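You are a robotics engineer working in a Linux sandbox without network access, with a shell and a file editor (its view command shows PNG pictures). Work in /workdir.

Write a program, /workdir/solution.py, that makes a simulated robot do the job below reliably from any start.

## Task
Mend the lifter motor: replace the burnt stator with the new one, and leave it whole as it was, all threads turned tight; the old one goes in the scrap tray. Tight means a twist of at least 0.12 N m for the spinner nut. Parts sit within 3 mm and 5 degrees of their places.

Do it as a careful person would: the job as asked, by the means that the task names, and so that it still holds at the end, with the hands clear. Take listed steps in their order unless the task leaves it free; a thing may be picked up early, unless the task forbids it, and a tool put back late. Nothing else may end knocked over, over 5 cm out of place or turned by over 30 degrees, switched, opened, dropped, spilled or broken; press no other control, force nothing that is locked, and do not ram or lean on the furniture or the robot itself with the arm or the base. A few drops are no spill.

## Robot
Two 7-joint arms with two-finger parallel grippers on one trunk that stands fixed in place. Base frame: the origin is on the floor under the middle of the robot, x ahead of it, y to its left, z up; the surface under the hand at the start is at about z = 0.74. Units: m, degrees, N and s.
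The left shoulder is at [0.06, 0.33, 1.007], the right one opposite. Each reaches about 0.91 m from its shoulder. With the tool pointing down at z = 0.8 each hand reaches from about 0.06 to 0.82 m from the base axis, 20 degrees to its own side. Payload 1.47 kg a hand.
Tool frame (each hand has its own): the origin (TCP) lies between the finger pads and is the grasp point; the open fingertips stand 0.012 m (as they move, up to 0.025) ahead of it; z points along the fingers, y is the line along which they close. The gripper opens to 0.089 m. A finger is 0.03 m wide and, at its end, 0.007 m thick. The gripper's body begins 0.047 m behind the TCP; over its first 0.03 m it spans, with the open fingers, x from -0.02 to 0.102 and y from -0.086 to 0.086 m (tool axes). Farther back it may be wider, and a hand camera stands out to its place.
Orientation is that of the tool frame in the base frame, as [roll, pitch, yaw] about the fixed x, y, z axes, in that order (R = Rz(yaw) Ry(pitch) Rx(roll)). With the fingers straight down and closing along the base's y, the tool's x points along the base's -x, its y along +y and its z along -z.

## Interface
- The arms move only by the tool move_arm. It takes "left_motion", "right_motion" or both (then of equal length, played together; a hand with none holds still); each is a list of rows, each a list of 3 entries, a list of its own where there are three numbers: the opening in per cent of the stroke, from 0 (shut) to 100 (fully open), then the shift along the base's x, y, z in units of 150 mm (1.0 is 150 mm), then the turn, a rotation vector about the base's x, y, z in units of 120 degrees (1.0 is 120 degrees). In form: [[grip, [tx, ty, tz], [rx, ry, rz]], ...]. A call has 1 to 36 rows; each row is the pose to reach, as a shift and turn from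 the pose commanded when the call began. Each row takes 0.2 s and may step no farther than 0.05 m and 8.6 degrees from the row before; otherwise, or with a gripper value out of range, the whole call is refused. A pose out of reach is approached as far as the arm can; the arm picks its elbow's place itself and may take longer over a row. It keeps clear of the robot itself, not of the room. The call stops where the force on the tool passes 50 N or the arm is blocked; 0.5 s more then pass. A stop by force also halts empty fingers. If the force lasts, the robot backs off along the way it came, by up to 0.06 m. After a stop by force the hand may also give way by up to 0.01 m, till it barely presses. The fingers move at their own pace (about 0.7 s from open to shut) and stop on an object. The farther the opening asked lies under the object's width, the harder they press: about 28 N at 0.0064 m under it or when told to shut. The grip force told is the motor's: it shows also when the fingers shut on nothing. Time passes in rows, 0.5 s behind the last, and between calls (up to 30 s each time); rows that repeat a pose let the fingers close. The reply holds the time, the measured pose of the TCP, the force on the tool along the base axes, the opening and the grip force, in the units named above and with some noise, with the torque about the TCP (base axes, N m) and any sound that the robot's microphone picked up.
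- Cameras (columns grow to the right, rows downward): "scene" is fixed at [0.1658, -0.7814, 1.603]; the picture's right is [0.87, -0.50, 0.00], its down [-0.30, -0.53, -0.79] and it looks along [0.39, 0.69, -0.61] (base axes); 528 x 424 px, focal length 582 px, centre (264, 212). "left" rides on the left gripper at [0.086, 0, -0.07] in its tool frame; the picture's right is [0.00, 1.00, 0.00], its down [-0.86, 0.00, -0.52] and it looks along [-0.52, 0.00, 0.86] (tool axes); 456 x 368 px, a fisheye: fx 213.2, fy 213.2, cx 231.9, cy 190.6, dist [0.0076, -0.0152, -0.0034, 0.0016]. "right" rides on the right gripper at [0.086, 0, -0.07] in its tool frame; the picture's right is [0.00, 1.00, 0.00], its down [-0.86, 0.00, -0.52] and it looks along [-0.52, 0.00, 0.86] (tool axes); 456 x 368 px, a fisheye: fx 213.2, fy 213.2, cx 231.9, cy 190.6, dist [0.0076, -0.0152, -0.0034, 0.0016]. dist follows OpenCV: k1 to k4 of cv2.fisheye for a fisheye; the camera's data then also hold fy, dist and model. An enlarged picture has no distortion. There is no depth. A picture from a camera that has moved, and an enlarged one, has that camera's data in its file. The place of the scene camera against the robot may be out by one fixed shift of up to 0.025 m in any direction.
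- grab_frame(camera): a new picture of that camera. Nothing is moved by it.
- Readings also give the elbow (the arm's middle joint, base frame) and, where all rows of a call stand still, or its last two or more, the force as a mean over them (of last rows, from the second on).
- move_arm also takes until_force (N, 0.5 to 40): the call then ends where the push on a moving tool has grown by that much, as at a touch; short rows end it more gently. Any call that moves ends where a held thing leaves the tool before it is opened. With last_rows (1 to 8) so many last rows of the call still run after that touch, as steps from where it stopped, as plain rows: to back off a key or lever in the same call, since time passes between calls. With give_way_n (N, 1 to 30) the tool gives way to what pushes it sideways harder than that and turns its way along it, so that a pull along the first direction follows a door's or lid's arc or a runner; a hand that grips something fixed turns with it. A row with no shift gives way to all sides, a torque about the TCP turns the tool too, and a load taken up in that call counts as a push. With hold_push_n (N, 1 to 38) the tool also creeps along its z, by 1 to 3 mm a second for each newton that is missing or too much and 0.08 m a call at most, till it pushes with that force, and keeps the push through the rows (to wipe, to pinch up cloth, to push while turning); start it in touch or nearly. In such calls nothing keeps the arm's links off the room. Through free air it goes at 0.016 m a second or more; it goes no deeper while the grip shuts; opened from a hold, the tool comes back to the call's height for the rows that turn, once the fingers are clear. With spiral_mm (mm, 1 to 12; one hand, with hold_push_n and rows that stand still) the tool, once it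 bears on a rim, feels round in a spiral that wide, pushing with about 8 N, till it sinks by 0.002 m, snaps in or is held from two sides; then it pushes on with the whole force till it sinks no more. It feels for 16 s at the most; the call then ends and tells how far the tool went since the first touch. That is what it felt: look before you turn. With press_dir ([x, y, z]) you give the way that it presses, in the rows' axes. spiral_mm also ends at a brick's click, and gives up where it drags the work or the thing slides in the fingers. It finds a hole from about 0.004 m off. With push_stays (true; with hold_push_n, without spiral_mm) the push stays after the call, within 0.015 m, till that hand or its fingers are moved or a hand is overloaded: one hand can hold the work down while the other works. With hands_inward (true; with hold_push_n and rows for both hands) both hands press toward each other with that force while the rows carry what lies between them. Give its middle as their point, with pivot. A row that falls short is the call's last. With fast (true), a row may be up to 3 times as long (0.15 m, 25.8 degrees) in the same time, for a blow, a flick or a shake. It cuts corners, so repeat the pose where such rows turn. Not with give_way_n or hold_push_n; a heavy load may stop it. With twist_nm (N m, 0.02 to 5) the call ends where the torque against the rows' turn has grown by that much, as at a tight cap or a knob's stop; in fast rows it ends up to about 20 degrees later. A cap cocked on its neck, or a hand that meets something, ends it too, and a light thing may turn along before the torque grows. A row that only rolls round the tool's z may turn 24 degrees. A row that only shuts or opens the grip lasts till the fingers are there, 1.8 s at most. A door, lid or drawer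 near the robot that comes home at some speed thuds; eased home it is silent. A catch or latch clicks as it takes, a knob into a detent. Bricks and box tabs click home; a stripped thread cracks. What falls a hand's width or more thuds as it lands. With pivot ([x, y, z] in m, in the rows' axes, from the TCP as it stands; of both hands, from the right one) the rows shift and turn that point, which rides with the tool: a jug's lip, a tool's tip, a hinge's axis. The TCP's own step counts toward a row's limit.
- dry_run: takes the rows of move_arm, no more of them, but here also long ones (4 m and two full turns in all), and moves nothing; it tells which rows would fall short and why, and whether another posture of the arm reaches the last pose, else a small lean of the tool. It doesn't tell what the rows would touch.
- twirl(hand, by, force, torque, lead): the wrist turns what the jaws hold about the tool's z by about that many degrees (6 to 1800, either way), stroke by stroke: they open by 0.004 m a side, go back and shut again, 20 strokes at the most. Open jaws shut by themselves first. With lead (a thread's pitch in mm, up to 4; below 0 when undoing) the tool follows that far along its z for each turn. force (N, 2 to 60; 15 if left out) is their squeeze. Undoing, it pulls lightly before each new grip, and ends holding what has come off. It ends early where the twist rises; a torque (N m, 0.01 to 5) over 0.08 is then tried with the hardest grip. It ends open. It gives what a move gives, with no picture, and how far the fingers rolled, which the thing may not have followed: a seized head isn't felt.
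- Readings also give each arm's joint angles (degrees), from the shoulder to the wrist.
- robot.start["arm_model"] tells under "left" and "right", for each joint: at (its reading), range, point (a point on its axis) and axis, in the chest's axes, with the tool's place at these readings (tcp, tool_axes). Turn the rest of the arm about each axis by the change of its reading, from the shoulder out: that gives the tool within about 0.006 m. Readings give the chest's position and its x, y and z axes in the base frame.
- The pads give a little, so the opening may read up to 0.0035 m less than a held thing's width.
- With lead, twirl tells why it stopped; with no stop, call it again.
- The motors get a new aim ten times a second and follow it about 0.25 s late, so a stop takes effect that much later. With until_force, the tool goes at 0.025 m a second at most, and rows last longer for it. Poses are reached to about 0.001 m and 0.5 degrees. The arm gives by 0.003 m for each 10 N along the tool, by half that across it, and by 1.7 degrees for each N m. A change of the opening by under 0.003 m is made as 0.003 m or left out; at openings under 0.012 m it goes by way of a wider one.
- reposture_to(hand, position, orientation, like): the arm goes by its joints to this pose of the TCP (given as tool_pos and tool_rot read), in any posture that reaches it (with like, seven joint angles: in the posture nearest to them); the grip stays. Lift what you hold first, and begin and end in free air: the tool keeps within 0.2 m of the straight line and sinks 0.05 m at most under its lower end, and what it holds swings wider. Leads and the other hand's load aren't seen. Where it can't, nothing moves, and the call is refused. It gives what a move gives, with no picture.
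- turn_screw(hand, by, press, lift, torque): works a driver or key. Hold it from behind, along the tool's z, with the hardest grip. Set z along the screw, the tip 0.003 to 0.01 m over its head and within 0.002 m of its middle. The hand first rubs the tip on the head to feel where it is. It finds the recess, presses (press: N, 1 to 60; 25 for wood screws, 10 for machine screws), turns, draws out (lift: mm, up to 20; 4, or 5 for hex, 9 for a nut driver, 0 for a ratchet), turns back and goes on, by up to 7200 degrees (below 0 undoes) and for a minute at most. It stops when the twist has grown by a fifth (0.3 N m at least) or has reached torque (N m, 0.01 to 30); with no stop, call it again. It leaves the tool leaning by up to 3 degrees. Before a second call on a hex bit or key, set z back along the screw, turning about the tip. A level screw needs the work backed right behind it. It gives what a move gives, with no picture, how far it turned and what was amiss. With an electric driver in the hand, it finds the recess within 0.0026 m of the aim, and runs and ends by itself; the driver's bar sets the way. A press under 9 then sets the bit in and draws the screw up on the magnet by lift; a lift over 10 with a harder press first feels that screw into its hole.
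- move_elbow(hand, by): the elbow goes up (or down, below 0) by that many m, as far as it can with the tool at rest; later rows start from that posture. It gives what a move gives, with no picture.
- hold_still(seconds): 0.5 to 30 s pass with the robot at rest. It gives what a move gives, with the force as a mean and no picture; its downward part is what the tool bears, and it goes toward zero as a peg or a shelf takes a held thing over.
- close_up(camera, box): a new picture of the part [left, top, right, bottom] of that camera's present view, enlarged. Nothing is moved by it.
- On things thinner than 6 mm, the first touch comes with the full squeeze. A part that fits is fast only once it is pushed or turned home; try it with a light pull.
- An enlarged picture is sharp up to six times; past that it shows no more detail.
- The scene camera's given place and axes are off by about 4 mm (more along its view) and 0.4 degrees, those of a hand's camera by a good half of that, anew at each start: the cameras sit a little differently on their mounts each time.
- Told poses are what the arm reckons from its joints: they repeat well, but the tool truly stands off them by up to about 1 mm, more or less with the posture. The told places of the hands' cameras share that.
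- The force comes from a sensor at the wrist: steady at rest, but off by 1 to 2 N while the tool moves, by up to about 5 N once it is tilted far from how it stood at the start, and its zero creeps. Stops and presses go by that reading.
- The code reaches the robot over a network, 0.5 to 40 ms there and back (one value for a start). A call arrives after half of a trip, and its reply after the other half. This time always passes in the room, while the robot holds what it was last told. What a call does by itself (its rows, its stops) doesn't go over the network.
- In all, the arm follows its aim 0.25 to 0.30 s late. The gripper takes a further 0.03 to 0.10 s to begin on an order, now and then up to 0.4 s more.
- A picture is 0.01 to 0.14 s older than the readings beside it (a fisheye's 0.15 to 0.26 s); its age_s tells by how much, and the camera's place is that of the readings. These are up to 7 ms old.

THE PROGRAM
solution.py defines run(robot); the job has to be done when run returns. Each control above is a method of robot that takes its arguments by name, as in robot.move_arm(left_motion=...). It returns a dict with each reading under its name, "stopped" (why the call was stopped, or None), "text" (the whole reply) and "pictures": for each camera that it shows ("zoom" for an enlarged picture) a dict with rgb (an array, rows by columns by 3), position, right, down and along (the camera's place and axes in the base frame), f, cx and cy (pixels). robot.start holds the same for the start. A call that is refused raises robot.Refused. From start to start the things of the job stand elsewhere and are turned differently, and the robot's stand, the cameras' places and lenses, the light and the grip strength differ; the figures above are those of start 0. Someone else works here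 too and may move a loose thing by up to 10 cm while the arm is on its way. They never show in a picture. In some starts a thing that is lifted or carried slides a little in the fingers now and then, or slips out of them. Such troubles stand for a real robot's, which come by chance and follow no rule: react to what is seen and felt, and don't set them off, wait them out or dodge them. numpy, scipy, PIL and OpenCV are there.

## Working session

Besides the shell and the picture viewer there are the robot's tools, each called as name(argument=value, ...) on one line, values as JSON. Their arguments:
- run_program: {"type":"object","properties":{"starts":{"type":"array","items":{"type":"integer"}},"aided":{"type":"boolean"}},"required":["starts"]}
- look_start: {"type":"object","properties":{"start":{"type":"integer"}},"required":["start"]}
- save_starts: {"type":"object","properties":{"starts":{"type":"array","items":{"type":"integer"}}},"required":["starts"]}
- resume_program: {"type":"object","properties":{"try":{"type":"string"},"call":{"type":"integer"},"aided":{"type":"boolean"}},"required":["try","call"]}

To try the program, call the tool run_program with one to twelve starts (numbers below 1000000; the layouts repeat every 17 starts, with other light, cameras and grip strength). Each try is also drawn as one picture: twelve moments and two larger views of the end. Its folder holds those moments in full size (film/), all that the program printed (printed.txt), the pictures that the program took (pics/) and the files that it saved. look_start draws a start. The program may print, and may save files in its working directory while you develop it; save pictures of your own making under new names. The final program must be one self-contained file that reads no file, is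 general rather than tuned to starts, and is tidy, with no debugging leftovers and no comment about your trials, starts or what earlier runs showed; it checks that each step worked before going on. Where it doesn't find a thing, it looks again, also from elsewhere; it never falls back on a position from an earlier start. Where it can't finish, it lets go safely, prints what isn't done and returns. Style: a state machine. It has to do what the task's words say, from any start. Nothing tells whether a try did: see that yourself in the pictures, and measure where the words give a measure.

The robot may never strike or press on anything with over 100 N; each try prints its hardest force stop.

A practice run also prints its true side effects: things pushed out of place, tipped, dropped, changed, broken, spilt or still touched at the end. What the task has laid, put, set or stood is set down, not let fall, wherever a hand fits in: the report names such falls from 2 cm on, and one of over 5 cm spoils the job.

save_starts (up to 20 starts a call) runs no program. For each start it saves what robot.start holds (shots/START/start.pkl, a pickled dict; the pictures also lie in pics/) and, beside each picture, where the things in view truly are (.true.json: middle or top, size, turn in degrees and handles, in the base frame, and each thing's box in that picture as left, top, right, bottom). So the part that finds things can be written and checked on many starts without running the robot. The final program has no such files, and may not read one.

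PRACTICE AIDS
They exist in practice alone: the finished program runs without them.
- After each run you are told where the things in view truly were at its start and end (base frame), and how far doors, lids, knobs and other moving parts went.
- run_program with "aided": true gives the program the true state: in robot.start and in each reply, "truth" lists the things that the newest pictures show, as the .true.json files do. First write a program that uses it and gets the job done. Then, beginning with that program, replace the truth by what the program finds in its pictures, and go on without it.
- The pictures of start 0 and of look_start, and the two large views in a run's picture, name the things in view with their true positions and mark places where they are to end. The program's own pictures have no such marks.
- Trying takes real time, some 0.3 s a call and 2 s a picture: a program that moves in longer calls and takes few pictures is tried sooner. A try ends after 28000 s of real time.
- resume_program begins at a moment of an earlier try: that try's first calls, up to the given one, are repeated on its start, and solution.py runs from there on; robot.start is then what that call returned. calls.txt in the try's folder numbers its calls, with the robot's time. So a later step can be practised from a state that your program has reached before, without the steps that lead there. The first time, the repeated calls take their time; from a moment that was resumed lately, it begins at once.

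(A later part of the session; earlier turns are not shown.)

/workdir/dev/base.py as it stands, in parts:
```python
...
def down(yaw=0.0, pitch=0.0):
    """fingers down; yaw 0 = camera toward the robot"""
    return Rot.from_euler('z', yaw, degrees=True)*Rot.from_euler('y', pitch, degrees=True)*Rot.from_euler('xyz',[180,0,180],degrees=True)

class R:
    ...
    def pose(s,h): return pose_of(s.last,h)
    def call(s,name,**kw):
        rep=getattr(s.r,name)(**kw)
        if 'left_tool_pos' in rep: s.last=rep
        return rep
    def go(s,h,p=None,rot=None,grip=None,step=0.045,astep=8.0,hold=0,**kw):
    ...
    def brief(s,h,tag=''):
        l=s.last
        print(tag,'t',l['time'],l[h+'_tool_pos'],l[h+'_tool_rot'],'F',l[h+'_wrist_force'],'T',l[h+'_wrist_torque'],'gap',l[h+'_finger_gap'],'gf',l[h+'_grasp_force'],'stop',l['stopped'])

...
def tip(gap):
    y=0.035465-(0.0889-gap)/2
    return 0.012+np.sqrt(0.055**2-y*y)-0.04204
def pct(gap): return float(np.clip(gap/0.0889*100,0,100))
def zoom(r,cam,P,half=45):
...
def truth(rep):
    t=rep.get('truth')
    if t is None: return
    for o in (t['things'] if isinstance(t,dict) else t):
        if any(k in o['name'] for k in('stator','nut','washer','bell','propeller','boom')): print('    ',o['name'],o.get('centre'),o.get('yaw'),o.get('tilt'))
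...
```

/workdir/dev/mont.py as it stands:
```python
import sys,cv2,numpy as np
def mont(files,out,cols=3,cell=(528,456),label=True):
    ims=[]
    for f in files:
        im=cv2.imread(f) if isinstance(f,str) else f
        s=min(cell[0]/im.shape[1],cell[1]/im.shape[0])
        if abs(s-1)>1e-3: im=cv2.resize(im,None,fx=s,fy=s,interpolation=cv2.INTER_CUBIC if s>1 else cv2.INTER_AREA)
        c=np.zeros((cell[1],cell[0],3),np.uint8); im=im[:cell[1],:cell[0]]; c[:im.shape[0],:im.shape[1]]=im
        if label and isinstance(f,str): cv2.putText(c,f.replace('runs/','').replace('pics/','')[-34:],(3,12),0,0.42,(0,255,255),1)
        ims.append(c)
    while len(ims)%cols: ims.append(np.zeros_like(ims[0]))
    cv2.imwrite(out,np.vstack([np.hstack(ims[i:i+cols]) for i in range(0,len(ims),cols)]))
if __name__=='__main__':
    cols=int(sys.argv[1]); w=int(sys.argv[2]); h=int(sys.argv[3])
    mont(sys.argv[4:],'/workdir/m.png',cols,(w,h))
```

View /workdir/m.png

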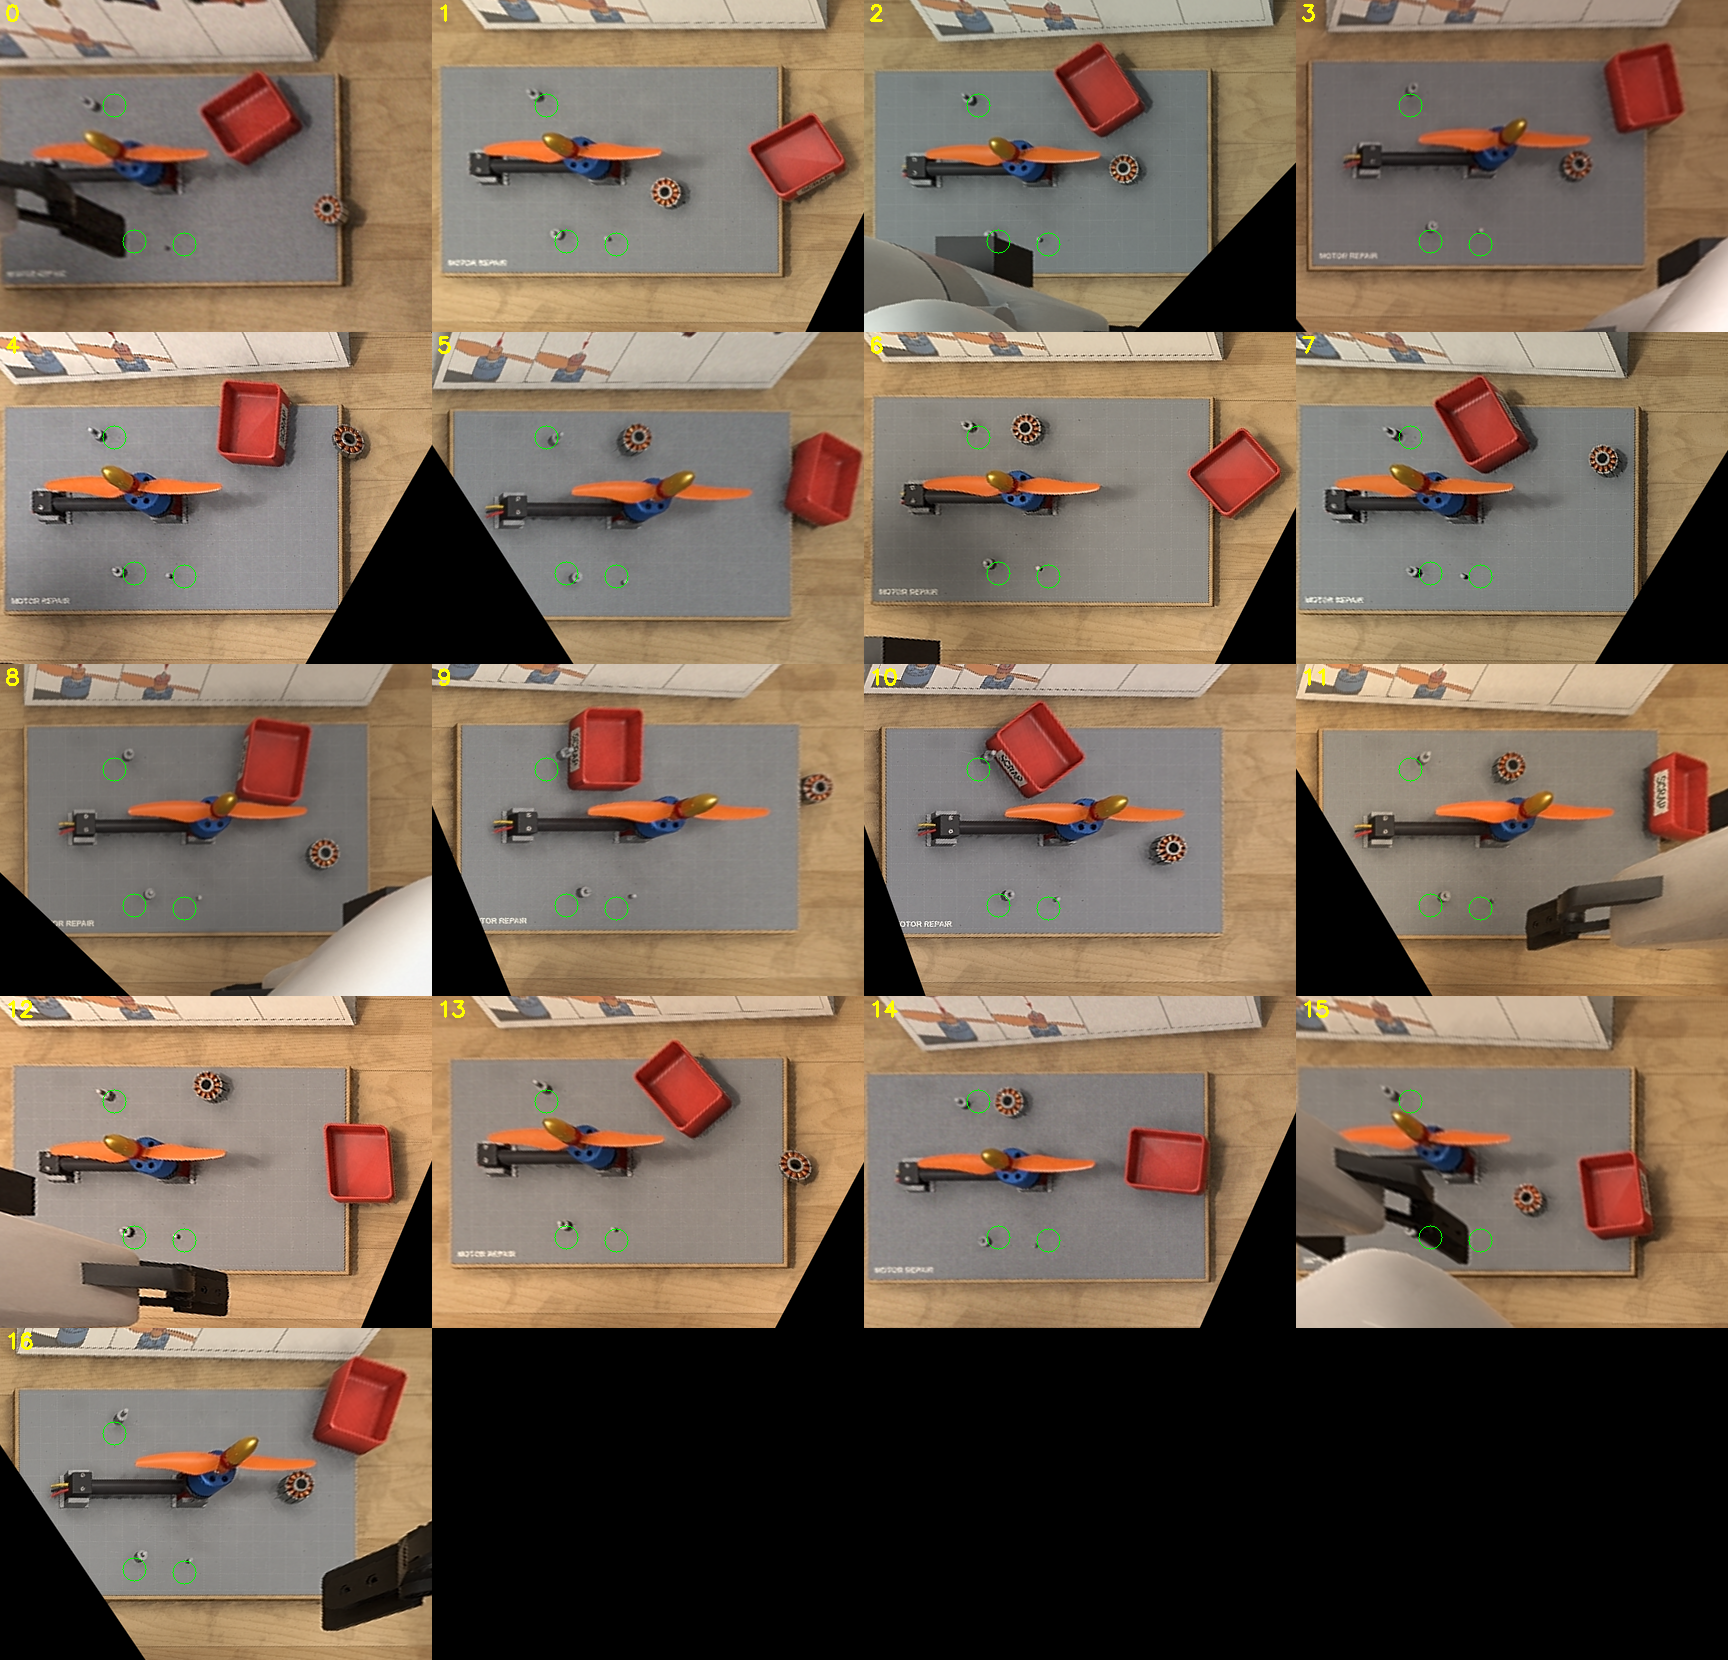

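```bash
cd /workdir; tail -32 runs/005_start6/calls.txt | head -12; cat > dev/e4.py <<'EOF'
def short(rep):
    return ' | '.join(l for l in rep['text'].split('\n') if not l.startswith(('right_','chest','left_elbow','left_joint')))
def run(robot):
    r=R(robot); r.scene=r.call('grab_frame',camera='scene')['pictures']['scene']
    M=np.array([0.64,0.13,0.0]); h='left'; Z=np.array([0,0,1.]); D=down(-90)
    r.grip[h]=0
    def put(P,z0,z1,w):
        r.go(h,M+P+z0*Z,D); r.go(h,M+P+(z1+0.006)*Z,D)
        r.go(h,M+P+(z1-0.004)*Z,D,step=0.001,until_force=3); r.brief(h,'put')
        r.go(h,grip=pct(w+0.012)); r.brief(h,'open'); zoom(r,h,r.pose(h)[0]-0.02*Z)
        r.go(h,M+P+z0*Z,D)
        truth(r.call('grab_frame',camera='scene'))
    def take(z,w,z0):
        r.go(h,M+z0*Z,D,grip=pct(w+0.014)); zoom(r,h,M+(z-0.02)*Z)
        r.go(h,M+z*Z,D,until_force=5); r.brief(h,'down')
        r.go(h,grip=0); r.brief(h,'shut'); zoom(r,h,M+(z-0.02)*Z)
        for i in range(6):
            r.go(h,r.pose(h)[0]+0.002*Z,hold=1); r.brief(h,'lift')
        r.go(h,M+z0*Z,D); r.brief(h,'up'); zoom(r,h,M+(z-0.01)*Z); zoom(r,h,r.pose(h)[0]-0.02*Z)
    put(np.array([-0.09,-0.06,0]),0.89,0.781,0.02)
    take(0.8385,0.022,0.87)
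    put(np.array([-0.045,-0.06,0]),0.87,0.7795,0.022)
    take(0.829,0.016,0.87)
    put(np.array([0.05,0.0,0]),0.87,0.780,0.016)
    take(0.810,0.042,0.87)
    put(np.array([-0.075,0.13,0]),0.87,0.783,0.042)
    for yaw in (0,-180,-90):
        r.go(h,M+0.85*Z,down(yaw)); zoom(r,h,M+0.79*Z,35)
    take(0.805,0.035,0.85)
    put(np.array([-0.05,-0.13,0]),0.87,0.781,0.035)
    for yaw in (0,-180,-90):
        r.go(h,M+0.84*Z,down(yaw)); zoom(r,h,M+0.785*Z,35)
    for P in ([-0.085,0,0],[-0.082,0.062,0]):
        r.go(h,M+P+0.82*Z,D); zoom(r,h,M+P+0.76*Z,35)
    for g in (0.02,0.035,0.05,0.0889):
        r.go(h,M+[-0.075,-0.18,0.80],D,grip=pct(g),hold=2)
        r.go(h,M+[-0.075,-0.18,0.76],D,step=0.002,until_force=3); r.brief(h,'touch %.4f'%tip(r.last['left_finger_gap']))
    r.go(h,M+[-0.075,-0.18,0.9],D)
EOF
cat dev/base.py dev/e4.py > solution.py
```

```text
48 216.5 s grab_frame
49 216.5 s close_up
50 234.1 s twirl
51 234.1 s grab_frame
52 234.1 s grab_frame
53 234.1 s close_up
54 235.9 s move_arm
55 235.9 s grab_frame
56 235.9 s close_up
57 235.9 s close_up
58 236.9 s move_arm
59 237.8 s move_arm
```

resume_program(try="005_start6", call=54, aided=true)

```text
start 6: the program ran to its end; ended at 362 s after 146 calls; force stops 1, the hardest at 50 N; side effects: mt boom was pushed out of place; picture: runs/006_start6/film.png
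truly, at the start (base frame, m): new stator middle [0.723, 0.141, 0.761], turned 149.0 degrees; lifter propeller middle [0.64, 0.13, 0.808], turned -90.0 degrees; propeller washer middle [0.64, 0.13, 0.816], turned -90.0 degrees; motor bell middle [0.64, 0.13, 0.804], turned -90.0 degrees; spinner nut middle [0.64, 0.13, 0.832], turned -90.0 degrees; burnt stator middle [0.64, 0.13, 0.785], turned -90.0 degrees; scrap tray top [0.67, -0.109, 0.753], turned 133.0 degrees; motor boom middle [0.64, 0.195, 0.774], turned -90.0 degrees; motor repair board middle [0.64, 0.13, 0.755], turned -90.0 degrees; scrap tray middle [0.67, -0.111, 0.761], turned 133.0 degrees
truly, at the end (base frame, m): new stator middle [0.727, 0.141, 0.761], turned 150.0 degrees; lifter propeller middle [0.693, 0.129, 0.759], turned -87.0 degrees; propeller washer middle [0.595, 0.069, 0.757], turned -90.0 degrees; motor bell middle [0.568, 0.261, 0.804], turned -90.0 degrees; spinner nut middle [0.55, 0.071, 0.766], turned -106.0 degrees; burnt stator middle [0.569, 0.26, 0.785], turned -90.0 degrees; scrap tray top [0.67, -0.11, 0.753], turned 133.0 degrees; scrap tray middle [0.67, -0.111, 0.761], turned 133.0 degrees; motor repair board middle [0.64, 0.13, 0.755], turned -90.0 degrees; motor repair leaflet middle [0.912, 0.122, 0.873], turned -89.0 degrees; motor boom middle [0.568, 0.325, 0.773], turned -90.0 degrees
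 T [0.0, -0.07, 0.0] gap 0.0 gf 22.7 stop None
lift t 314.1 [0.6401, 0.1304, 0.81] [180.0, -0.1, 89.9] F [-0.3, -0.3, 0.1] T [0.03, -0.03, 0.0] gap 0.0 gf 22.6 stop None
lift t 315.0 [0.6401, 0.1303, 0.8122] [180.0, -0.1, 89.9] F [-0.1, -0.2, -0.1] T [0.02, 0.0, 0.0] gap 0.0 gf 22.5 stop None
lift t 316.0 [0.6399, 0.1303, 0.8145] [180.0, -0.1, 89.9] F [-0.3, -0.2, 0.1] T [0.03, -0.04, 0.0] gap 0.0 gf 22.7 stop None
lift t 316.9 [0.6402, 0.1301, 0.8163] [180.0, -0.1, 89.9] F [-0.3, -0.5, 0.0] T [0.06, -0.04, 0.0] gap 0.0 gf 22.1 stop None
lift t 317.9 [0.6399, 0.1303, 0.8184] [180.0, -0.1, 89.9] F [-0.2, -0.2, -0.1] T [0.02, -0.02, 0.0] gap 0.0 gf 22.6 stop None
up t 318.8 [0.6404, 0.1299, 0.8497] [180.0, -0.1, 89.9] F [-0.2, 0.0, -0.2] T [0.0, -0.02, 0.0] gap 0.0 gf 22.8 stop None
put t 324.2 [0.5901, -0.0004, 0.7785] [-180.0, 0.0, 89.8] F [-0.5, 0.2, 2.1] T [0.0, 0.02, 0.0] gap 0.0 gf 21.7 stop None
open t 325.4 [0.5899, -0.0006, 0.7775] [179.8, 0.0, 89.8] F [0.2, 0.3, 0.9] T [0.04, 0.0, 0.0] gap 0.0473 gf 0.1 stop None
     new stator [0.727, 0.141, 0.761] 150.0 0
     lifter propeller [0.693, 0.129, 0.759] -87.0 0
     propeller washer [0.595, 0.069, 0.757] -90.0 0
     motor bell [0.568, 0.261, 0.804] -90.0 2
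     spinner nut [0.55, 0.071, 0.766] -106.0 0
     motor boom [0.568, 0.325, 0.773] -90.0 2
touch 0.0250 t 346.0 [0.5651, -0.0503, 0.7797] [-179.8, -0.3, 89.8] F [-0.5, -0.1, 0.6] T [0.0, -0.04, 0.0] gap 0.0199 gf 0.0 stop stopped in row 13 (left hand): the force on the tool changed by as much as was asked; the commanded pose now lies on the row's line, as far along as the tool got
touch 0.0243 t 350.4 [0.5647, -0.0507, 0.779] [-180.0, 0.3, 90.4] F [-0.5, -0.1, 0.6] T [0.02, -0.04, 0.01] gap 0.0353 gf 0.0 stop stopped in row 14 (left hand): the force on the tool changed by as much as was asked; the commanded pose now lies on the row's line, as far along as the tool got
touch 0.0226 t 354.9 [0.5651, -0.0498, 0.7771] [179.9, -0.1, 89.8] F [-0.6, 0.2, 0.8] T [0.01, -0.01, -0.01] gap 0.0501 gf 0.3 stop stopped in row 14 (left hand): the force on the tool changed by as much as was asked; the commanded pose now lies on the row's line, as far along as the tool got
touch 0.0120 t 360.6 [0.5652, -0.0507, 0.7665] [-179.9, 0.2, 90.3] F [-0.9, -0.2, 0.8] T [0.04, -0.08, 0.01] gap 0.0888 gf 0.4 stop stopped in row 20 (left hand): the force on the tool changed by as much as was asked; the commanded pose now lies on the row's line, as far along as the tool got
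```

```bash
cd /workdir; cut -c1-220 runs/006_start6/printed.txt | head -100; P=runs/006_start6/pics; python3 dev/mont.py 5 380 380 $(ls $P/*zoom.png | head -20)
```

```text
put t 241.6 [0.5502, 0.0704, 0.782] [-179.9, -0.1, 89.8] F [0.0, -0.3, 0.3] T [0.05, -0.01, 0.0] gap 0.0196 gf 27.6 stop stopped in row 8 (left hand): the force on the tool changed by as much as was asked; the commanded 
open t 242.5 [0.5502, 0.0704, 0.782] [-179.9, -0.1, 89.8] F [0.0, -0.2, 0.2] T [0.02, 0.01, 0.0] gap 0.0316 gf 0.0 stop None
     new stator [0.723, 0.141, 0.761] 149.0 0
     lifter propeller [0.64, 0.13, 0.808] -90.0 0
     propeller washer [0.64, 0.13, 0.816] -90.0 0
     motor bell [0.64, 0.13, 0.804] -90.0 0
     spinner nut [0.55, 0.071, 0.766] -106.0 0
     burnt stator [0.64, 0.13, 0.785] -90.0 0
     motor boom [0.64, 0.196, 0.774] -90.0 0
down t 247.6 [0.6397, 0.1295, 0.8381] [-179.9, -0.1, 90.2] F [0.0, -0.1, 0.0] T [0.01, 0.0, 0.0] gap 0.0356 gf 0.0 stop None
shut t 249.3 [0.64, 0.1303, 0.8382] [-179.9, -0.1, 90.2] F [0.0, -0.3, 0.2] T [0.05, 0.0, 0.01] gap 0.0221 gf 27.8 stop None
lift t 250.3 [0.6399, 0.1305, 0.84] [-179.9, -0.1, 90.2] F [0.2, -0.1, 0.1] T [0.01, 0.03, 0.0] gap 0.0221 gf 27.9 stop None
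lift t 251.2 [0.64, 0.1305, 0.8421] [-179.9, -0.1, 90.2] F [0.1, -0.2, -0.2] T [0.03, 0.02, 0.0] gap 0.0221 gf 28.4 stop None
lift t 252.2 [0.6399, 0.1305, 0.844] [-179.9, -0.1, 90.2] F [-0.2, -0.2, 0.1] T [0.03, -0.01, 0.0] gap 0.0221 gf 27.8 stop None
lift t 253.1 [0.6401, 0.1303, 0.846] [-179.9, -0.1, 90.2] F [-0.2, -0.1, -0.1] T [0.01, -0.03, 0.0] gap 0.0221 gf 27.8 stop None
lift t 254.1 [0.6399, 0.1305, 0.848] [-179.9, -0.1, 90.2] F [-0.1, -0.3, -0.2] T [0.05, -0.02, 0.0] gap 0.0221 gf 27.8 stop None
lift t 255.0 [0.6401, 0.1304, 0.85] [-179.9, -0.1, 90.2] F [-0.1, -0.2, -0.2] T [0.03, -0.01, 0.0] gap 0.0221 gf 28.2 stop None
up t 255.8 [0.6393, 0.1304, 0.8685] [-179.8, -0.1, 90.2] F [0.0, -0.1, 0.0] T [0.0, 0.0, 0.01] gap 0.0221 gf 27.6 stop None
put t 260.3 [0.595, 0.0692, 0.7793] [-179.9, 0.0, 90.2] F [0.1, -0.2, 1.0] T [0.02, -0.02, 0.0] gap 0.0221 gf 28.5 stop stopped in row 10 (left hand): the force on the tool changed by as much as was asked; the commanded 
open t 261.2 [0.5941, 0.0697, 0.7793] [-179.9, 0.0, 90.2] F [-0.2, -0.1, 0.0] T [0.01, -0.02, 0.0] gap 0.0339 gf 0.0 stop None
     new stator [0.723, 0.141, 0.761] 149.0 0
     lifter propeller [0.639, 0.13, 0.808] -79.0 0
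     propeller washer [0.595, 0.069, 0.757] -90.0 0
     motor bell [0.64, 0.13, 0.804] -90.0 0
     spinner nut [0.55, 0.071, 0.766] -106.0 0
     burnt stator [0.64, 0.13, 0.785] -90.0 0
     motor boom [0.64, 0.196, 0.774] -90.0 0
down t 265.7 [0.64, 0.13, 0.8291] [-179.8, -0.2, 90.0] F [-0.1, -0.2, 0.2] T [0.02, -0.01, 0.0] gap 0.03 gf 0.0 stop None
shut t 266.7 [0.6398, 0.1302, 0.829] [179.7, 0.0, 90.0] F [-0.2, 0.4, 0.1] T [0.02, 0.0, 0.0] gap 0.0179 gf 27.6 stop None
lift t 267.7 [0.6398, 0.1301, 0.8309] [179.7, 0.1, 90.0] F [-0.3, -0.2, 0.0] T [0.04, -0.03, 0.0] gap 0.0179 gf 28.0 stop None
lift t 268.6 [0.6398, 0.13, 0.8331] [179.7, 0.1, 90.0] F [-0.1, -0.3, -0.1] T [0.04, -0.01, -0.01] gap 0.0179 gf 27.5 stop None
lift t 269.6 [0.6401, 0.1299, 0.8354] [179.7, 0.1, 90.0] F [-0.3, 0.0, -0.2] T [0.0, -0.03, -0.01] gap 0.0179 gf 27.9 stop None
lift t 270.5 [0.6398, 0.13, 0.8377] [179.7, 0.1, 90.0] F [-0.2, 0.1, 0.1] T [-0.02, -0.03, 0.0] gap 0.0179 gf 28.5 stop None
lift t 271.5 [0.64, 0.13, 0.8396] [179.7, 0.1, 90.0] F [-0.1, 0.1, 0.0] T [-0.02, -0.02, 0.0] gap 0.0179 gf 27.9 stop None
lift t 272.4 [0.6405, 0.1299, 0.8417] [179.7, 0.0, 90.1] F [-0.6, 0.3, 0.1] T [0.05, -0.02, 0.0] gap 0.0179 gf 28.1 stop None
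up t 273.3 [0.6396, 0.1297, 0.8692] [-179.8, -0.2, 90.0] F [0.1, -0.2, 0.0] T [0.02, 0.02, 0.0] gap 0.0179 gf 27.6 stop None
put t 276.8 [0.6908, 0.1311, 0.7924] [-180.0, 0.0, 90.1] F [-0.7, -0.1, 1.5] T [0.01, 0.06, 0.01] gap 0.0179 gf 28.2 stop stopped in row 4 (left hand): the force on the tool changed by as much as was asked; the commanded
open t 277.7 [0.6904, 0.1303, 0.7929] [-180.0, 0.0, 90.2] F [0.1, 0.1, 1.7] T [0.06, 0.03, 0.01] gap 0.028 gf 0.1 stop None
     new stator [0.727, 0.141, 0.761] 150.0 0
     lifter propeller [0.693, 0.129, 0.759] -87.0 0
     propeller washer [0.595, 0.069, 0.757] -90.0 0
     motor bell [0.64, 0.13, 0.804] -90.0 0
     spinner nut [0.55, 0.071, 0.766] -106.0 0
     burnt stator [0.64, 0.13, 0.785] -90.0 0
     motor boom [0.64, 0.195, 0.774] -90.0 0
down t 282.8 [0.6402, 0.1302, 0.8106] [179.9, 0.2, 90.0] F [0.1, -0.2, 0.1] T [0.03, 0.02, 0.0] gap 0.056 gf 0.1 stop None
shut t 284.5 [0.6404, 0.1299, 0.8109] [-179.7, -0.2, 89.9] F [-1.1, -2.4, 2.4] T [0.0, 0.08, 0.02] gap 0.042 gf 27.6 stop None
lift t 286.3 [0.6404, 0.1296, 0.8119] [-179.6, -0.3, 89.9] F [-1.7, -0.1, -1.9] T [0.03, 0.08, 0.01] gap 0.042 gf 27.8 stop None
lift t 287.2 [0.6402, 0.1295, 0.8145] [-179.8, -0.2, 89.9] F [-0.9, -0.3, -1.6] T [-0.01, 0.04, 0.0] gap 0.042 gf 27.4 stop None
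lift t 288.2 [0.6403, 0.1298, 0.8166] [-179.8, -0.2, 89.9] F [-0.2, -0.3, -1.6] T [0.0, 0.02, 0.0] gap 0.042 gf 27.8 stop None
lift t 289.1 [0.6403, 0.1298, 0.8189] [-179.8, -0.2, 89.9] F [-0.4, -0.3, -1.3] T [-0.01, -0.04, 0.01] gap 0.042 gf 27.9 stop None
lift t 290.1 [0.6401, 0.1297, 0.8204] [-179.8, -0.2, 89.9] F [0.0, -0.2, -1.6] T [-0.01, 0.01, 0.0] gap 0.042 gf 28.3 stop None
lift t 291.8 [0.6404, 0.131, 0.822] [-179.8, -0.2, 89.9] F [-0.1, 0.0, -1.4] T [-0.04, 0.0, 0.0] gap 0.042 gf 27.7 stop None
up t 292.8 [0.6396, 0.1299, 0.8704] [179.9, -0.1, 90.0] F [-0.2, 0.0, -1.6] T [-0.03, -0.01, 0.0] gap 0.042 gf 28.0 stop None
put t 296.3 [0.5683, 0.2595, 0.8009] [179.4, 0.2, 90.0] F [0.7, -0.9, 0.6] T [-0.02, -0.08, -0.01] gap 0.042 gf 26.5 stop stopped in row 3 (left hand): the force on the tool changed by as much as was asked; the commanded
open t 297.2 [0.5664, 0.2603, 0.7998] [179.9, 0.0, 90.0] F [0.0, -0.2, 0.2] T [0.02, 0.02, 0.0] gap 0.0535 gf 0.0 stop None
     new stator [0.727, 0.141, 0.761] 150.0 0
     lifter propeller [0.693, 0.129, 0.759] -87.0 0
     propeller washer [0.595, 0.069, 0.757] -90.0 0
     motor bell [0.568, 0.261, 0.804] -90.0 2
     spinner nut [0.55, 0.071, 0.766] -106.0 0
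     burnt stator [0.569, 0.26, 0.785] -90.0 2
     motor boom [0.568, 0.325, 0.773] -90.0 2
down t 310.6 [0.64, 0.1305, 0.8061] [180.0, -0.1, 89.9] F [-0.2, -0.2, 0.0] T [0.03, -0.02, 0.0] gap 0.0487 gf 0.0 stop None
shut t 312.2 [0.64, 0.1304, 0.8061] [180.0, -0.1, 89.9] F [-0.2, -0.1, 0.1] T [0.01, -0.03, 0.0] gap 0.0 gf 22.1 stop None
lift t 313.1 [0.64, 0.1302, 0.8081] [-179.9, -0.1, 89.9] F [-0.5, 0.0, -0.1] T [0.0, -0.07, 0.0] gap 0.0 gf 22.7 stop None
lift t 314.1 [0.6401, 0.1304, 0.81] [180.0, -0.1, 89.9] F [-0.3, -0.3, 0.1] T [0.03, -0.03, 0.0] gap 0.0 gf 22.6 stop None
lift t 315.0 [0.6401, 0.1303, 0.8122] [180.0, -0.1, 89.9] F [-0.1, -0.2, -0.1] T [0.02, 0.0, 0.0] gap 0.0 gf 22.5 stop None
lift t 316.0 [0.6399, 0.1303, 0.8145] [180.0, -0.1, 89.9] F [-0.3, -0.2, 0.1] T [0.03, -0.04, 0.0] gap 0.0 gf 22.7 stop None
lift t 316.9 [0.6402, 0.1301, 0.8163] [180.0, -0.1, 89.9] F [-0.3, -0.5, 0.0] T [0.06, -0.04, 0.0] gap 0.0 gf 22.1 stop None
lift t 317.9 [0.6399, 0.1303, 0.8184] [180.0, -0.1, 89.9] F [-0.2, -0.2, -0.1] T [0.02, -0.02, 0.0] gap 0.0 gf 22.6 stop None
up t 318.8 [0.6404, 0.1299, 0.8497] [180.0, -0.1, 89.9] F [-0.2, 0.0, -0.2] T [0.0, -0.02, 0.0] gap 0.0 gf 22.8 stop None
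put t 324.2 [0.5901, -0.0004, 0.7785] [-180.0, 0.0, 89.8] F [-0.5, 0.2, 2.1] T [0.0, 0.02, 0.0] gap 0.0 gf 21.7 stop None
open t 325.4 [0.5899, -0.0006, 0.7775] [179.8, 0.0, 89.8] F [0.2, 0.3, 0.9] T [0.04, 0.0, 0.0] gap 0.0473 gf 0.1 stop None
     new stator [0.727, 0.141, 0.761] 150.0 0
     lifter propeller [0.693, 0.129, 0.759] -87.0 0
     propeller washer [0.595, 0.069, 0.757] -90.0 0
     motor bell [0.568, 0.261, 0.804] -90.0 2
     spinner nut [0.55, 0.071, 0.766] -106.0 0
     motor boom [0.568, 0.325, 0.773] -90.0 2
touch 0.0250 t 346.0 [0.5651, -0.0503, 0.7797] [-179.8, -0.3, 89.8] F [-0.5, -0.1, 0.6] T [0.0, -0.04, 0.0] gap 0.0199 gf 0.0 stop stopped in row 13 (left hand): the force on the tool changed by as much as was asked; the
touch 0.0243 t 350.4 [0.5647, -0.0507, 0.779] [-180.0, 0.3, 90.4] F [-0.5, -0.1, 0.6] T [0.02, -0.04, 0.01] gap 0.0353 gf 0.0 stop stopped in row 14 (left hand): the force on the tool changed by as much as was asked; the
touch 0.0226 t 354.9 [0.5651, -0.0498, 0.7771] [179.9, -0.1, 89.8] F [-0.6, 0.2, 0.8] T [0.01, -0.01, -0.01] gap 0.0501 gf 0.3 stop stopped in row 14 (left hand): the force on the tool changed by as much as was asked; th
touch 0.0120 t 360.6 [0.5652, -0.0507, 0.7665] [-179.9, 0.2, 90.3] F [-0.9, -0.2, 0.8] T [0.04, -0.08, 0.01] gap 0.0888 gf 0.4 stop stopped in row 20 (left hand): the force on the tool changed by as much as was asked; th
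```

View /workdir/m.png

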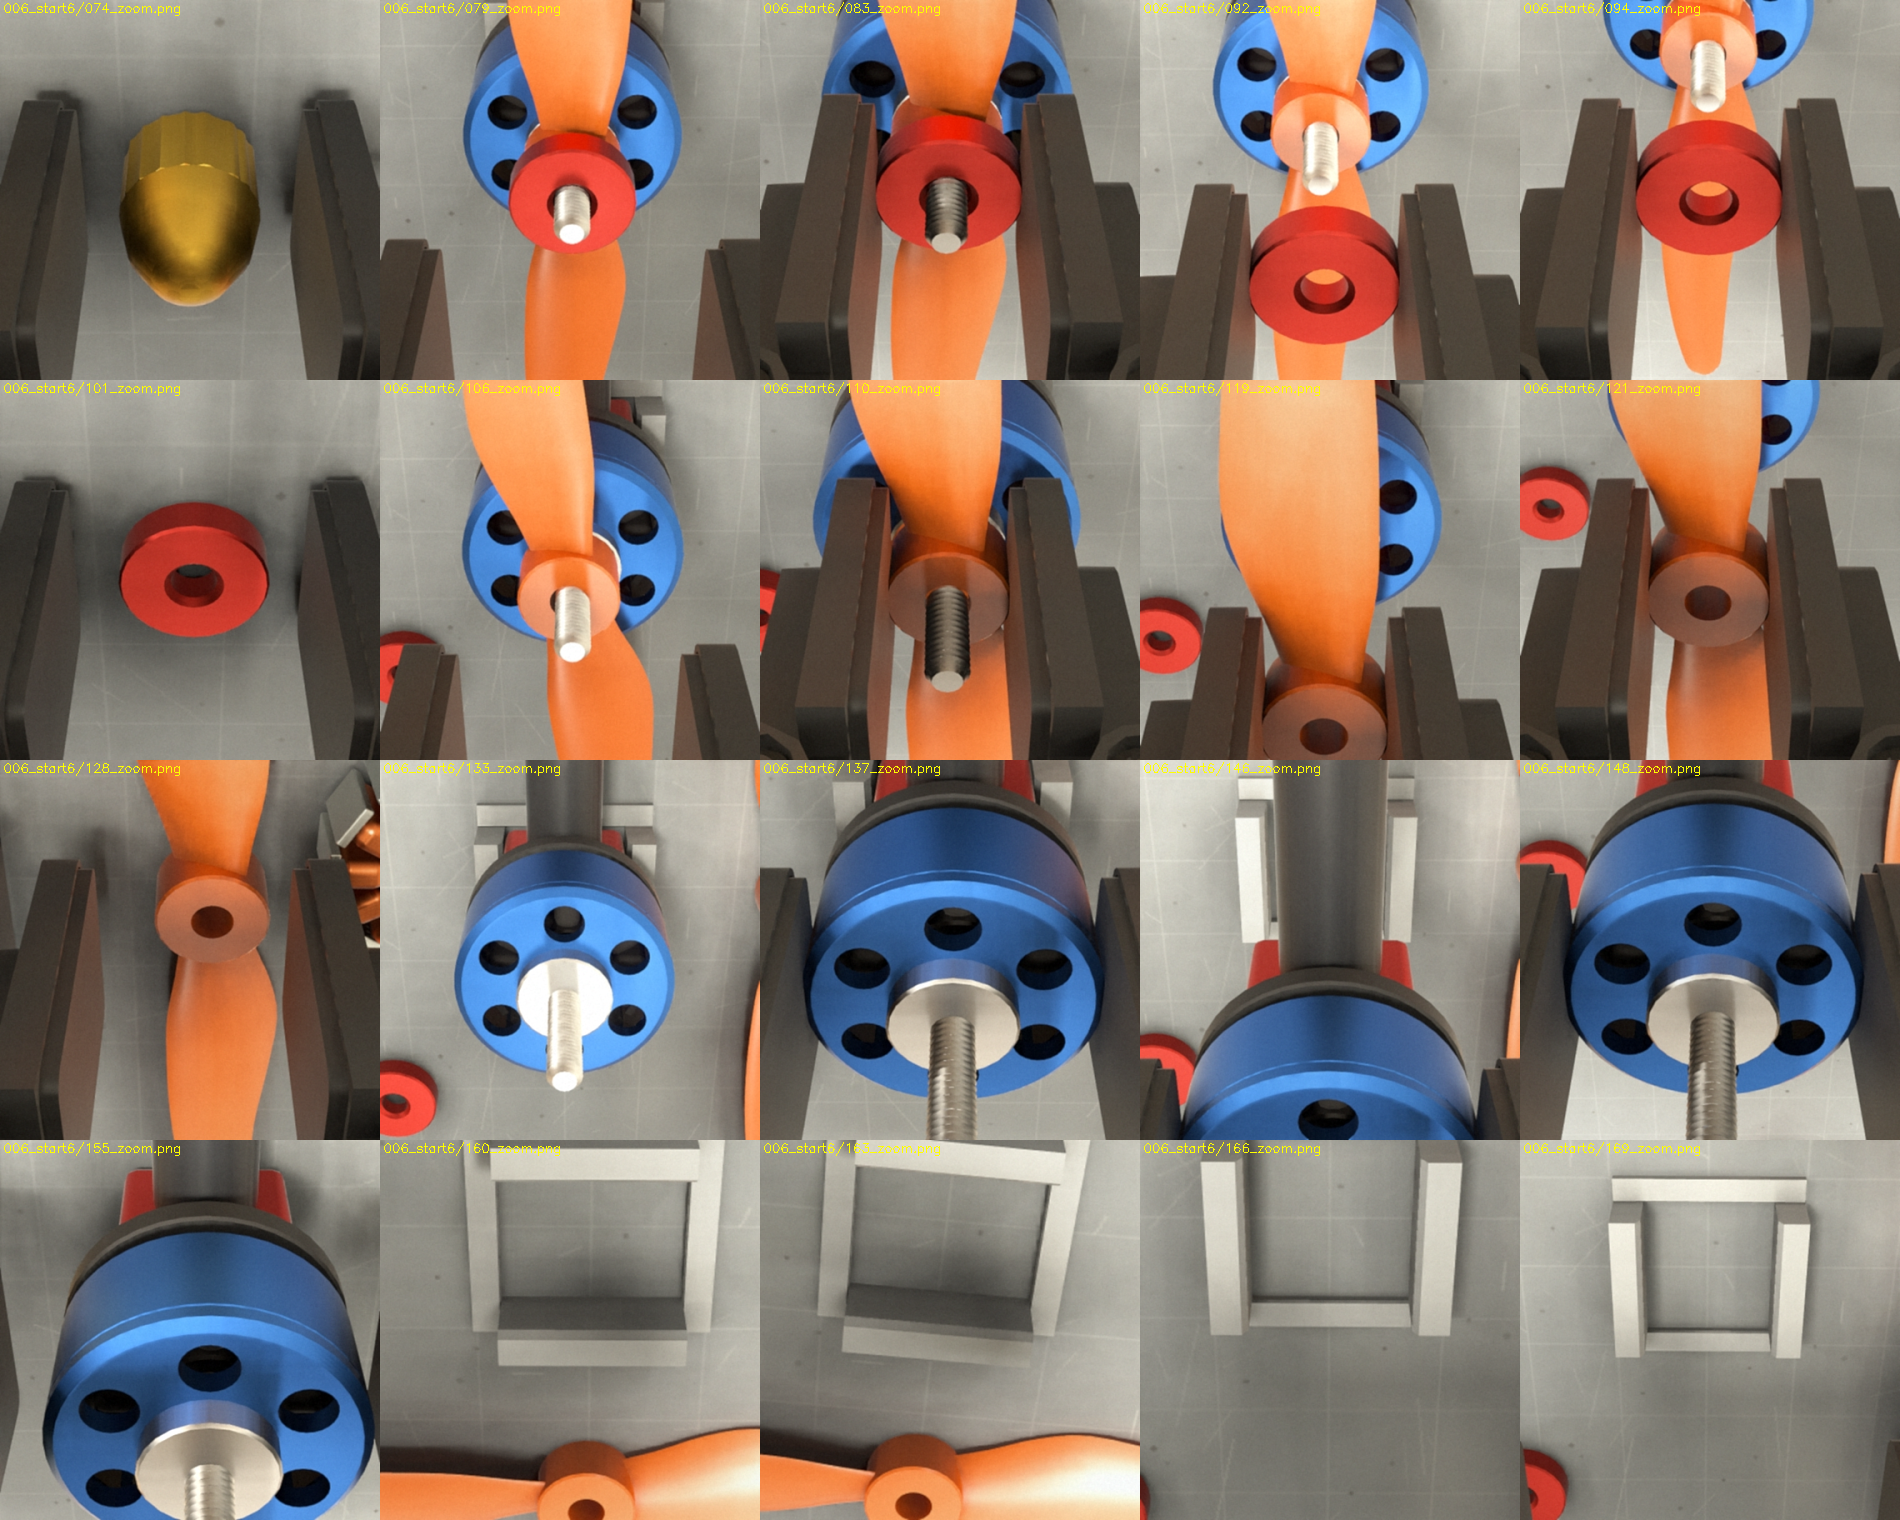

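```bash
cd /workdir; awk '$2>275 && $2<284' runs/006_start6/calls.txt; cat >> dev/base.py <<'EOF'

def lean(az,th,far=True):
    a,t=np.radians([az,th])
    z=np.array([np.sin(t)*np.cos(a),np.sin(t)*np.sin(a),-np.cos(t)])
    x=np.array([np.cos(t)*np.cos(a),np.cos(t)*np.sin(a),np.sin(t)])*(1 if far else -1)
    return Rot.from_matrix(np.c_[x,np.cross(z,x),z])
def short(rep,h='left'):
    o='right_' if h=='left' else 'left_'
    return ' | '.join(l for l in rep['text'].split('\n') if not l.startswith((o,'chest',h+'_elbow')))
def both(r,tag):
    l=r.last
    print(tag,l['time'],'L',l['left_tool_pos'],l['left_wrist_force'],'R',l['right_tool_pos'],l['right_tool_rot'],l['right_wrist_force'],l['right_finger_gap'],l['stopped'], l.get('sound'))
EOF
cat > dev/e5.py <<'EOF'
def run(robot):
    r=R(robot); r.scene=r.call('grab_frame',camera='scene')['pictures']['scene']
    M=np.array([0.64,0.13,0.0]); Z=np.array([0,0,1.]); D=down(-90)
    r.grip['left']=0
    r.go('left',M+[0,0.07,0.86],D)
    r.go('left',M+[0,0.07,0.81],D)
    r.go('left',M+[0,0.07,0.78],D,step=0.002,until_force=3); r.brief('left','touch')
    rep=r.go('left',hold=6,hold_push_n=25,push_stays=True); print(short(rep))
    zoom(r,'left',M+0.79*Z,80)
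    Q=lean(37,45); m=Q.as_matrix()
    def tcp(corner,gap): return corner-tip(gap)*m[:,2]+0.015*m[:,0]
    h='right'
    r.go(h,[0.5,-0.06,0.98],down(-70))
    r.go(h,[0.55,0.0,0.93],Q); print(short(r.last,h))
    fwd=np.array([np.cos(np.radians(37)),np.sin(np.radians(37)),0])
    for nm,w,zc,park in (('bell',0.042,0.783,[-0.08,-0.13,0]),('stator',0.035,0.780,[-0.0,-0.13,0])):
        P=tcp(M+zc*Z,w)
        r.go(h,P+0.06*Z,Q,grip=pct(w+0.016)); both(r,'above'); zoom(r,h,M+0.79*Z,50); zoom(r,'scene',M+0.8*Z,90)
        r.go(h,P,Q,until_force=4); both(r,'down')
        r.go(h,grip=0); both(r,'shut'); zoom(r,h,M+0.79*Z,50)
        for i in range(14):
            r.go(h,P+0.0015*(i+1)*Z,Q,hold=1); both(r,'lift')
        r.go(h,P+0.04*Z,Q); both(r,'up'); zoom(r,h,M+0.79*Z,50); zoom(r,'scene',M+0.8*Z,45)
        truth(r.call('grab_frame',camera='scene'))
        r.go(h,P+0.04*Z+park,Q); zoom(r,'left',M+0.79*Z,40)
        r.go(h,P-0.015*Z+park,Q)
        r.go(h,P-0.035*Z+park,Q,step=0.001,until_force=3); both(r,'put')
        r.go(h,grip=pct(w+0.016))
        r.go(h,P+0.06*Z+park,Q)
        truth(r.call('grab_frame',camera='scene'))
    r.go(h,[0.45,-0.15,0.98],Q)
    h='left'
    r.go(h,M+[0,0.07,0.86],D,grip=60)
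    for yaw in (0,-180,-90):
        r.go(h,M+0.84*Z,down(yaw)); zoom(r,h,M+0.785*Z,35)
EOF
cat dev/base.py dev/e5.py > solution.py
```

```text
109 275.6 s move_arm
110 276.8 s move_arm
111 277.7 s move_arm
112 277.7 s grab_frame
113 277.8 s close_up
114 278.9 s move_arm
115 278.9 s grab_frame
116 279.8 s move_arm
117 279.8 s grab_frame
118 279.9 s close_up
119 282.8 s move_arm
```

resume_program(try="006_start6", call=116, aided=true)

```text
start 6: the program ran to its end; ended at 369 s after 90 calls; force stops 2, the hardest at 50 N; side effects: none; picture: runs/007_start6/film.png
truly, at the start (base frame, m): new stator middle [0.723, 0.141, 0.761], turned 149.0 degrees; lifter propeller middle [0.64, 0.13, 0.808], turned -90.0 degrees; propeller washer middle [0.64, 0.13, 0.816], turned -90.0 degrees; motor bell middle [0.64, 0.13, 0.804], turned -90.0 degrees; spinner nut middle [0.64, 0.13, 0.832], turned -90.0 degrees; burnt stator middle [0.64, 0.13, 0.785], turned -90.0 degrees; scrap tray top [0.67, -0.109, 0.753], turned 133.0 degrees; motor boom middle [0.64, 0.195, 0.774], turned -90.0 degrees; motor repair board middle [0.64, 0.13, 0.755], turned -90.0 degrees; scrap tray middle [0.67, -0.111, 0.761], turned 133.0 degrees
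truly, at the end (base frame, m): new stator middle [0.728, 0.141, 0.761], turned 150.0 degrees; lifter propeller middle [0.694, 0.129, 0.759], turned -87.0 degrees; propeller washer middle [0.595, 0.069, 0.757], turned -90.0 degrees; motor bell middle [0.562, -0.001, 0.777], turned -90.0 degrees; spinner nut middle [0.551, 0.071, 0.766], turned -106.0 degrees; burnt stator middle [0.641, 0.0, 0.761], turned -89.0 degrees; scrap tray top [0.67, -0.11, 0.753], turned 133.0 degrees; motor repair board middle [0.641, 0.13, 0.755], turned -90.0 degrees; motor boom middle [0.64, 0.195, 0.774], turned -90.0 degrees; scrap tray middle [0.67, -0.112, 0.761], turned 133.0 degrees; motor repair leaflet middle [0.912, 0.122, 0.873], turned -89.0 degrees
9.5, -44.8, 36.2] [0.8, -1.8, -0.2] 0.0344 None None
lift 335.7 L [0.6428, 0.1998, 0.7963] [0.0, -0.3, 0.7] R [0.6347, 0.1262, 0.8151] [179.9, -45.0, 37.2] [0.8, -1.7, -0.2] 0.0344 None None
lift 336.6 L [0.6428, 0.1998, 0.7963] [0.0, -0.3, 0.7] R [0.6347, 0.1263, 0.8173] [179.8, -45.0, 37.2] [1.1, -2.2, -0.3] 0.0344 None None
lift 337.6 L [0.6427, 0.1998, 0.7963] [-0.5, -0.3, 1.0] R [0.6342, 0.1256, 0.8183] [179.9, -45.0, 37.1] [0.8, -1.4, -0.3] 0.0344 None None
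lift 338.5 L [0.6428, 0.1999, 0.7965] [0.0, 0.0, 0.8] R [0.6352, 0.126, 0.819] [-179.7, -45.4, 36.9] [0.2, -1.9, -0.2] 0.0344 None None
lift 339.6 L [0.6427, 0.1998, 0.7963] [0.1, -0.3, 0.6] R [0.6346, 0.1257, 0.8213] [-180.0, -45.0, 37.1] [0.5, -1.8, -0.4] 0.0344 None None
lift 340.6 L [0.6428, 0.1998, 0.7963] [-0.2, -0.4, 0.8] R [0.6347, 0.1256, 0.8234] [-180.0, -45.0, 37.1] [1.0, -2.3, -0.4] 0.0344 None None
lift 341.5 L [0.6428, 0.1998, 0.7963] [-0.4, -0.2, 0.8] R [0.6345, 0.1271, 0.8243] [-180.0, -45.0, 36.6] [0.9, -2.2, -0.5] 0.0344 None None
lift 342.5 L [0.6428, 0.1998, 0.7963] [-0.3, -0.4, 0.6] R [0.6352, 0.1255, 0.8251] [179.9, -45.0, 37.1] [0.9, -2.3, -0.4] 0.0344 None None
lift 343.4 L [0.6428, 0.1998, 0.7963] [-0.3, -0.4, 0.8] R [0.6342, 0.1259, 0.8276] [180.0, -45.0, 37.1] [0.9, -2.4, -0.3] 0.0344 None None
lift 344.4 L [0.6428, 0.1998, 0.7963] [0.0, -0.6, 0.7] R [0.6349, 0.1255, 0.8288] [180.0, -45.0, 37.1] [0.9, -2.4, -0.4] 0.0344 None None
up 345.3 L [0.6428, 0.1999, 0.7963] [-0.1, -0.4, 0.6] R [0.6347, 0.1264, 0.8482] [180.0, -45.0, 37.1] [1.0, -2.2, -0.2] 0.0344 None None
     new stator [0.728, 0.141, 0.761] 150.0 0
     lifter propeller [0.694, 0.129, 0.759] -87.0 0
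     propeller washer [0.595, 0.069, 0.757] -90.0 0
     motor bell [0.562, -0.001, 0.777] -90.0 0
     spinner nut [0.551, 0.071, 0.766] -106.0 0
     burnt stator [0.641, 0.129, 0.825] -89.0 0
     motor boom [0.641, 0.195, 0.774] -90.0 0
put 350.6 L [0.6425, 0.1999, 0.7962] [-0.5, 0.0, 0.7] R [0.6344, -0.0037, 0.7849] [179.8, -45.2, 37.4] [0.8, -2.3, 0.6] 0.0344 stopped in row 12 (right hand): the force on the tool changed by as much as was asked; the commanded pose now lies on the row's line, as far along as the tool got None
     new stator [0.728, 0.141, 0.761] 150.0 0
     lifter propeller [0.694, 0.129, 0.759] -87.0 0
     propeller washer [0.595, 0.069, 0.757] -90.0 0
     spinner nut [0.551, 0.071, 0.766] -106.0 0
     burnt stator [0.641, 0.0, 0.761] -89.0 0
     motor boom [0.641, 0.195, 0.774] -90.0 0
```

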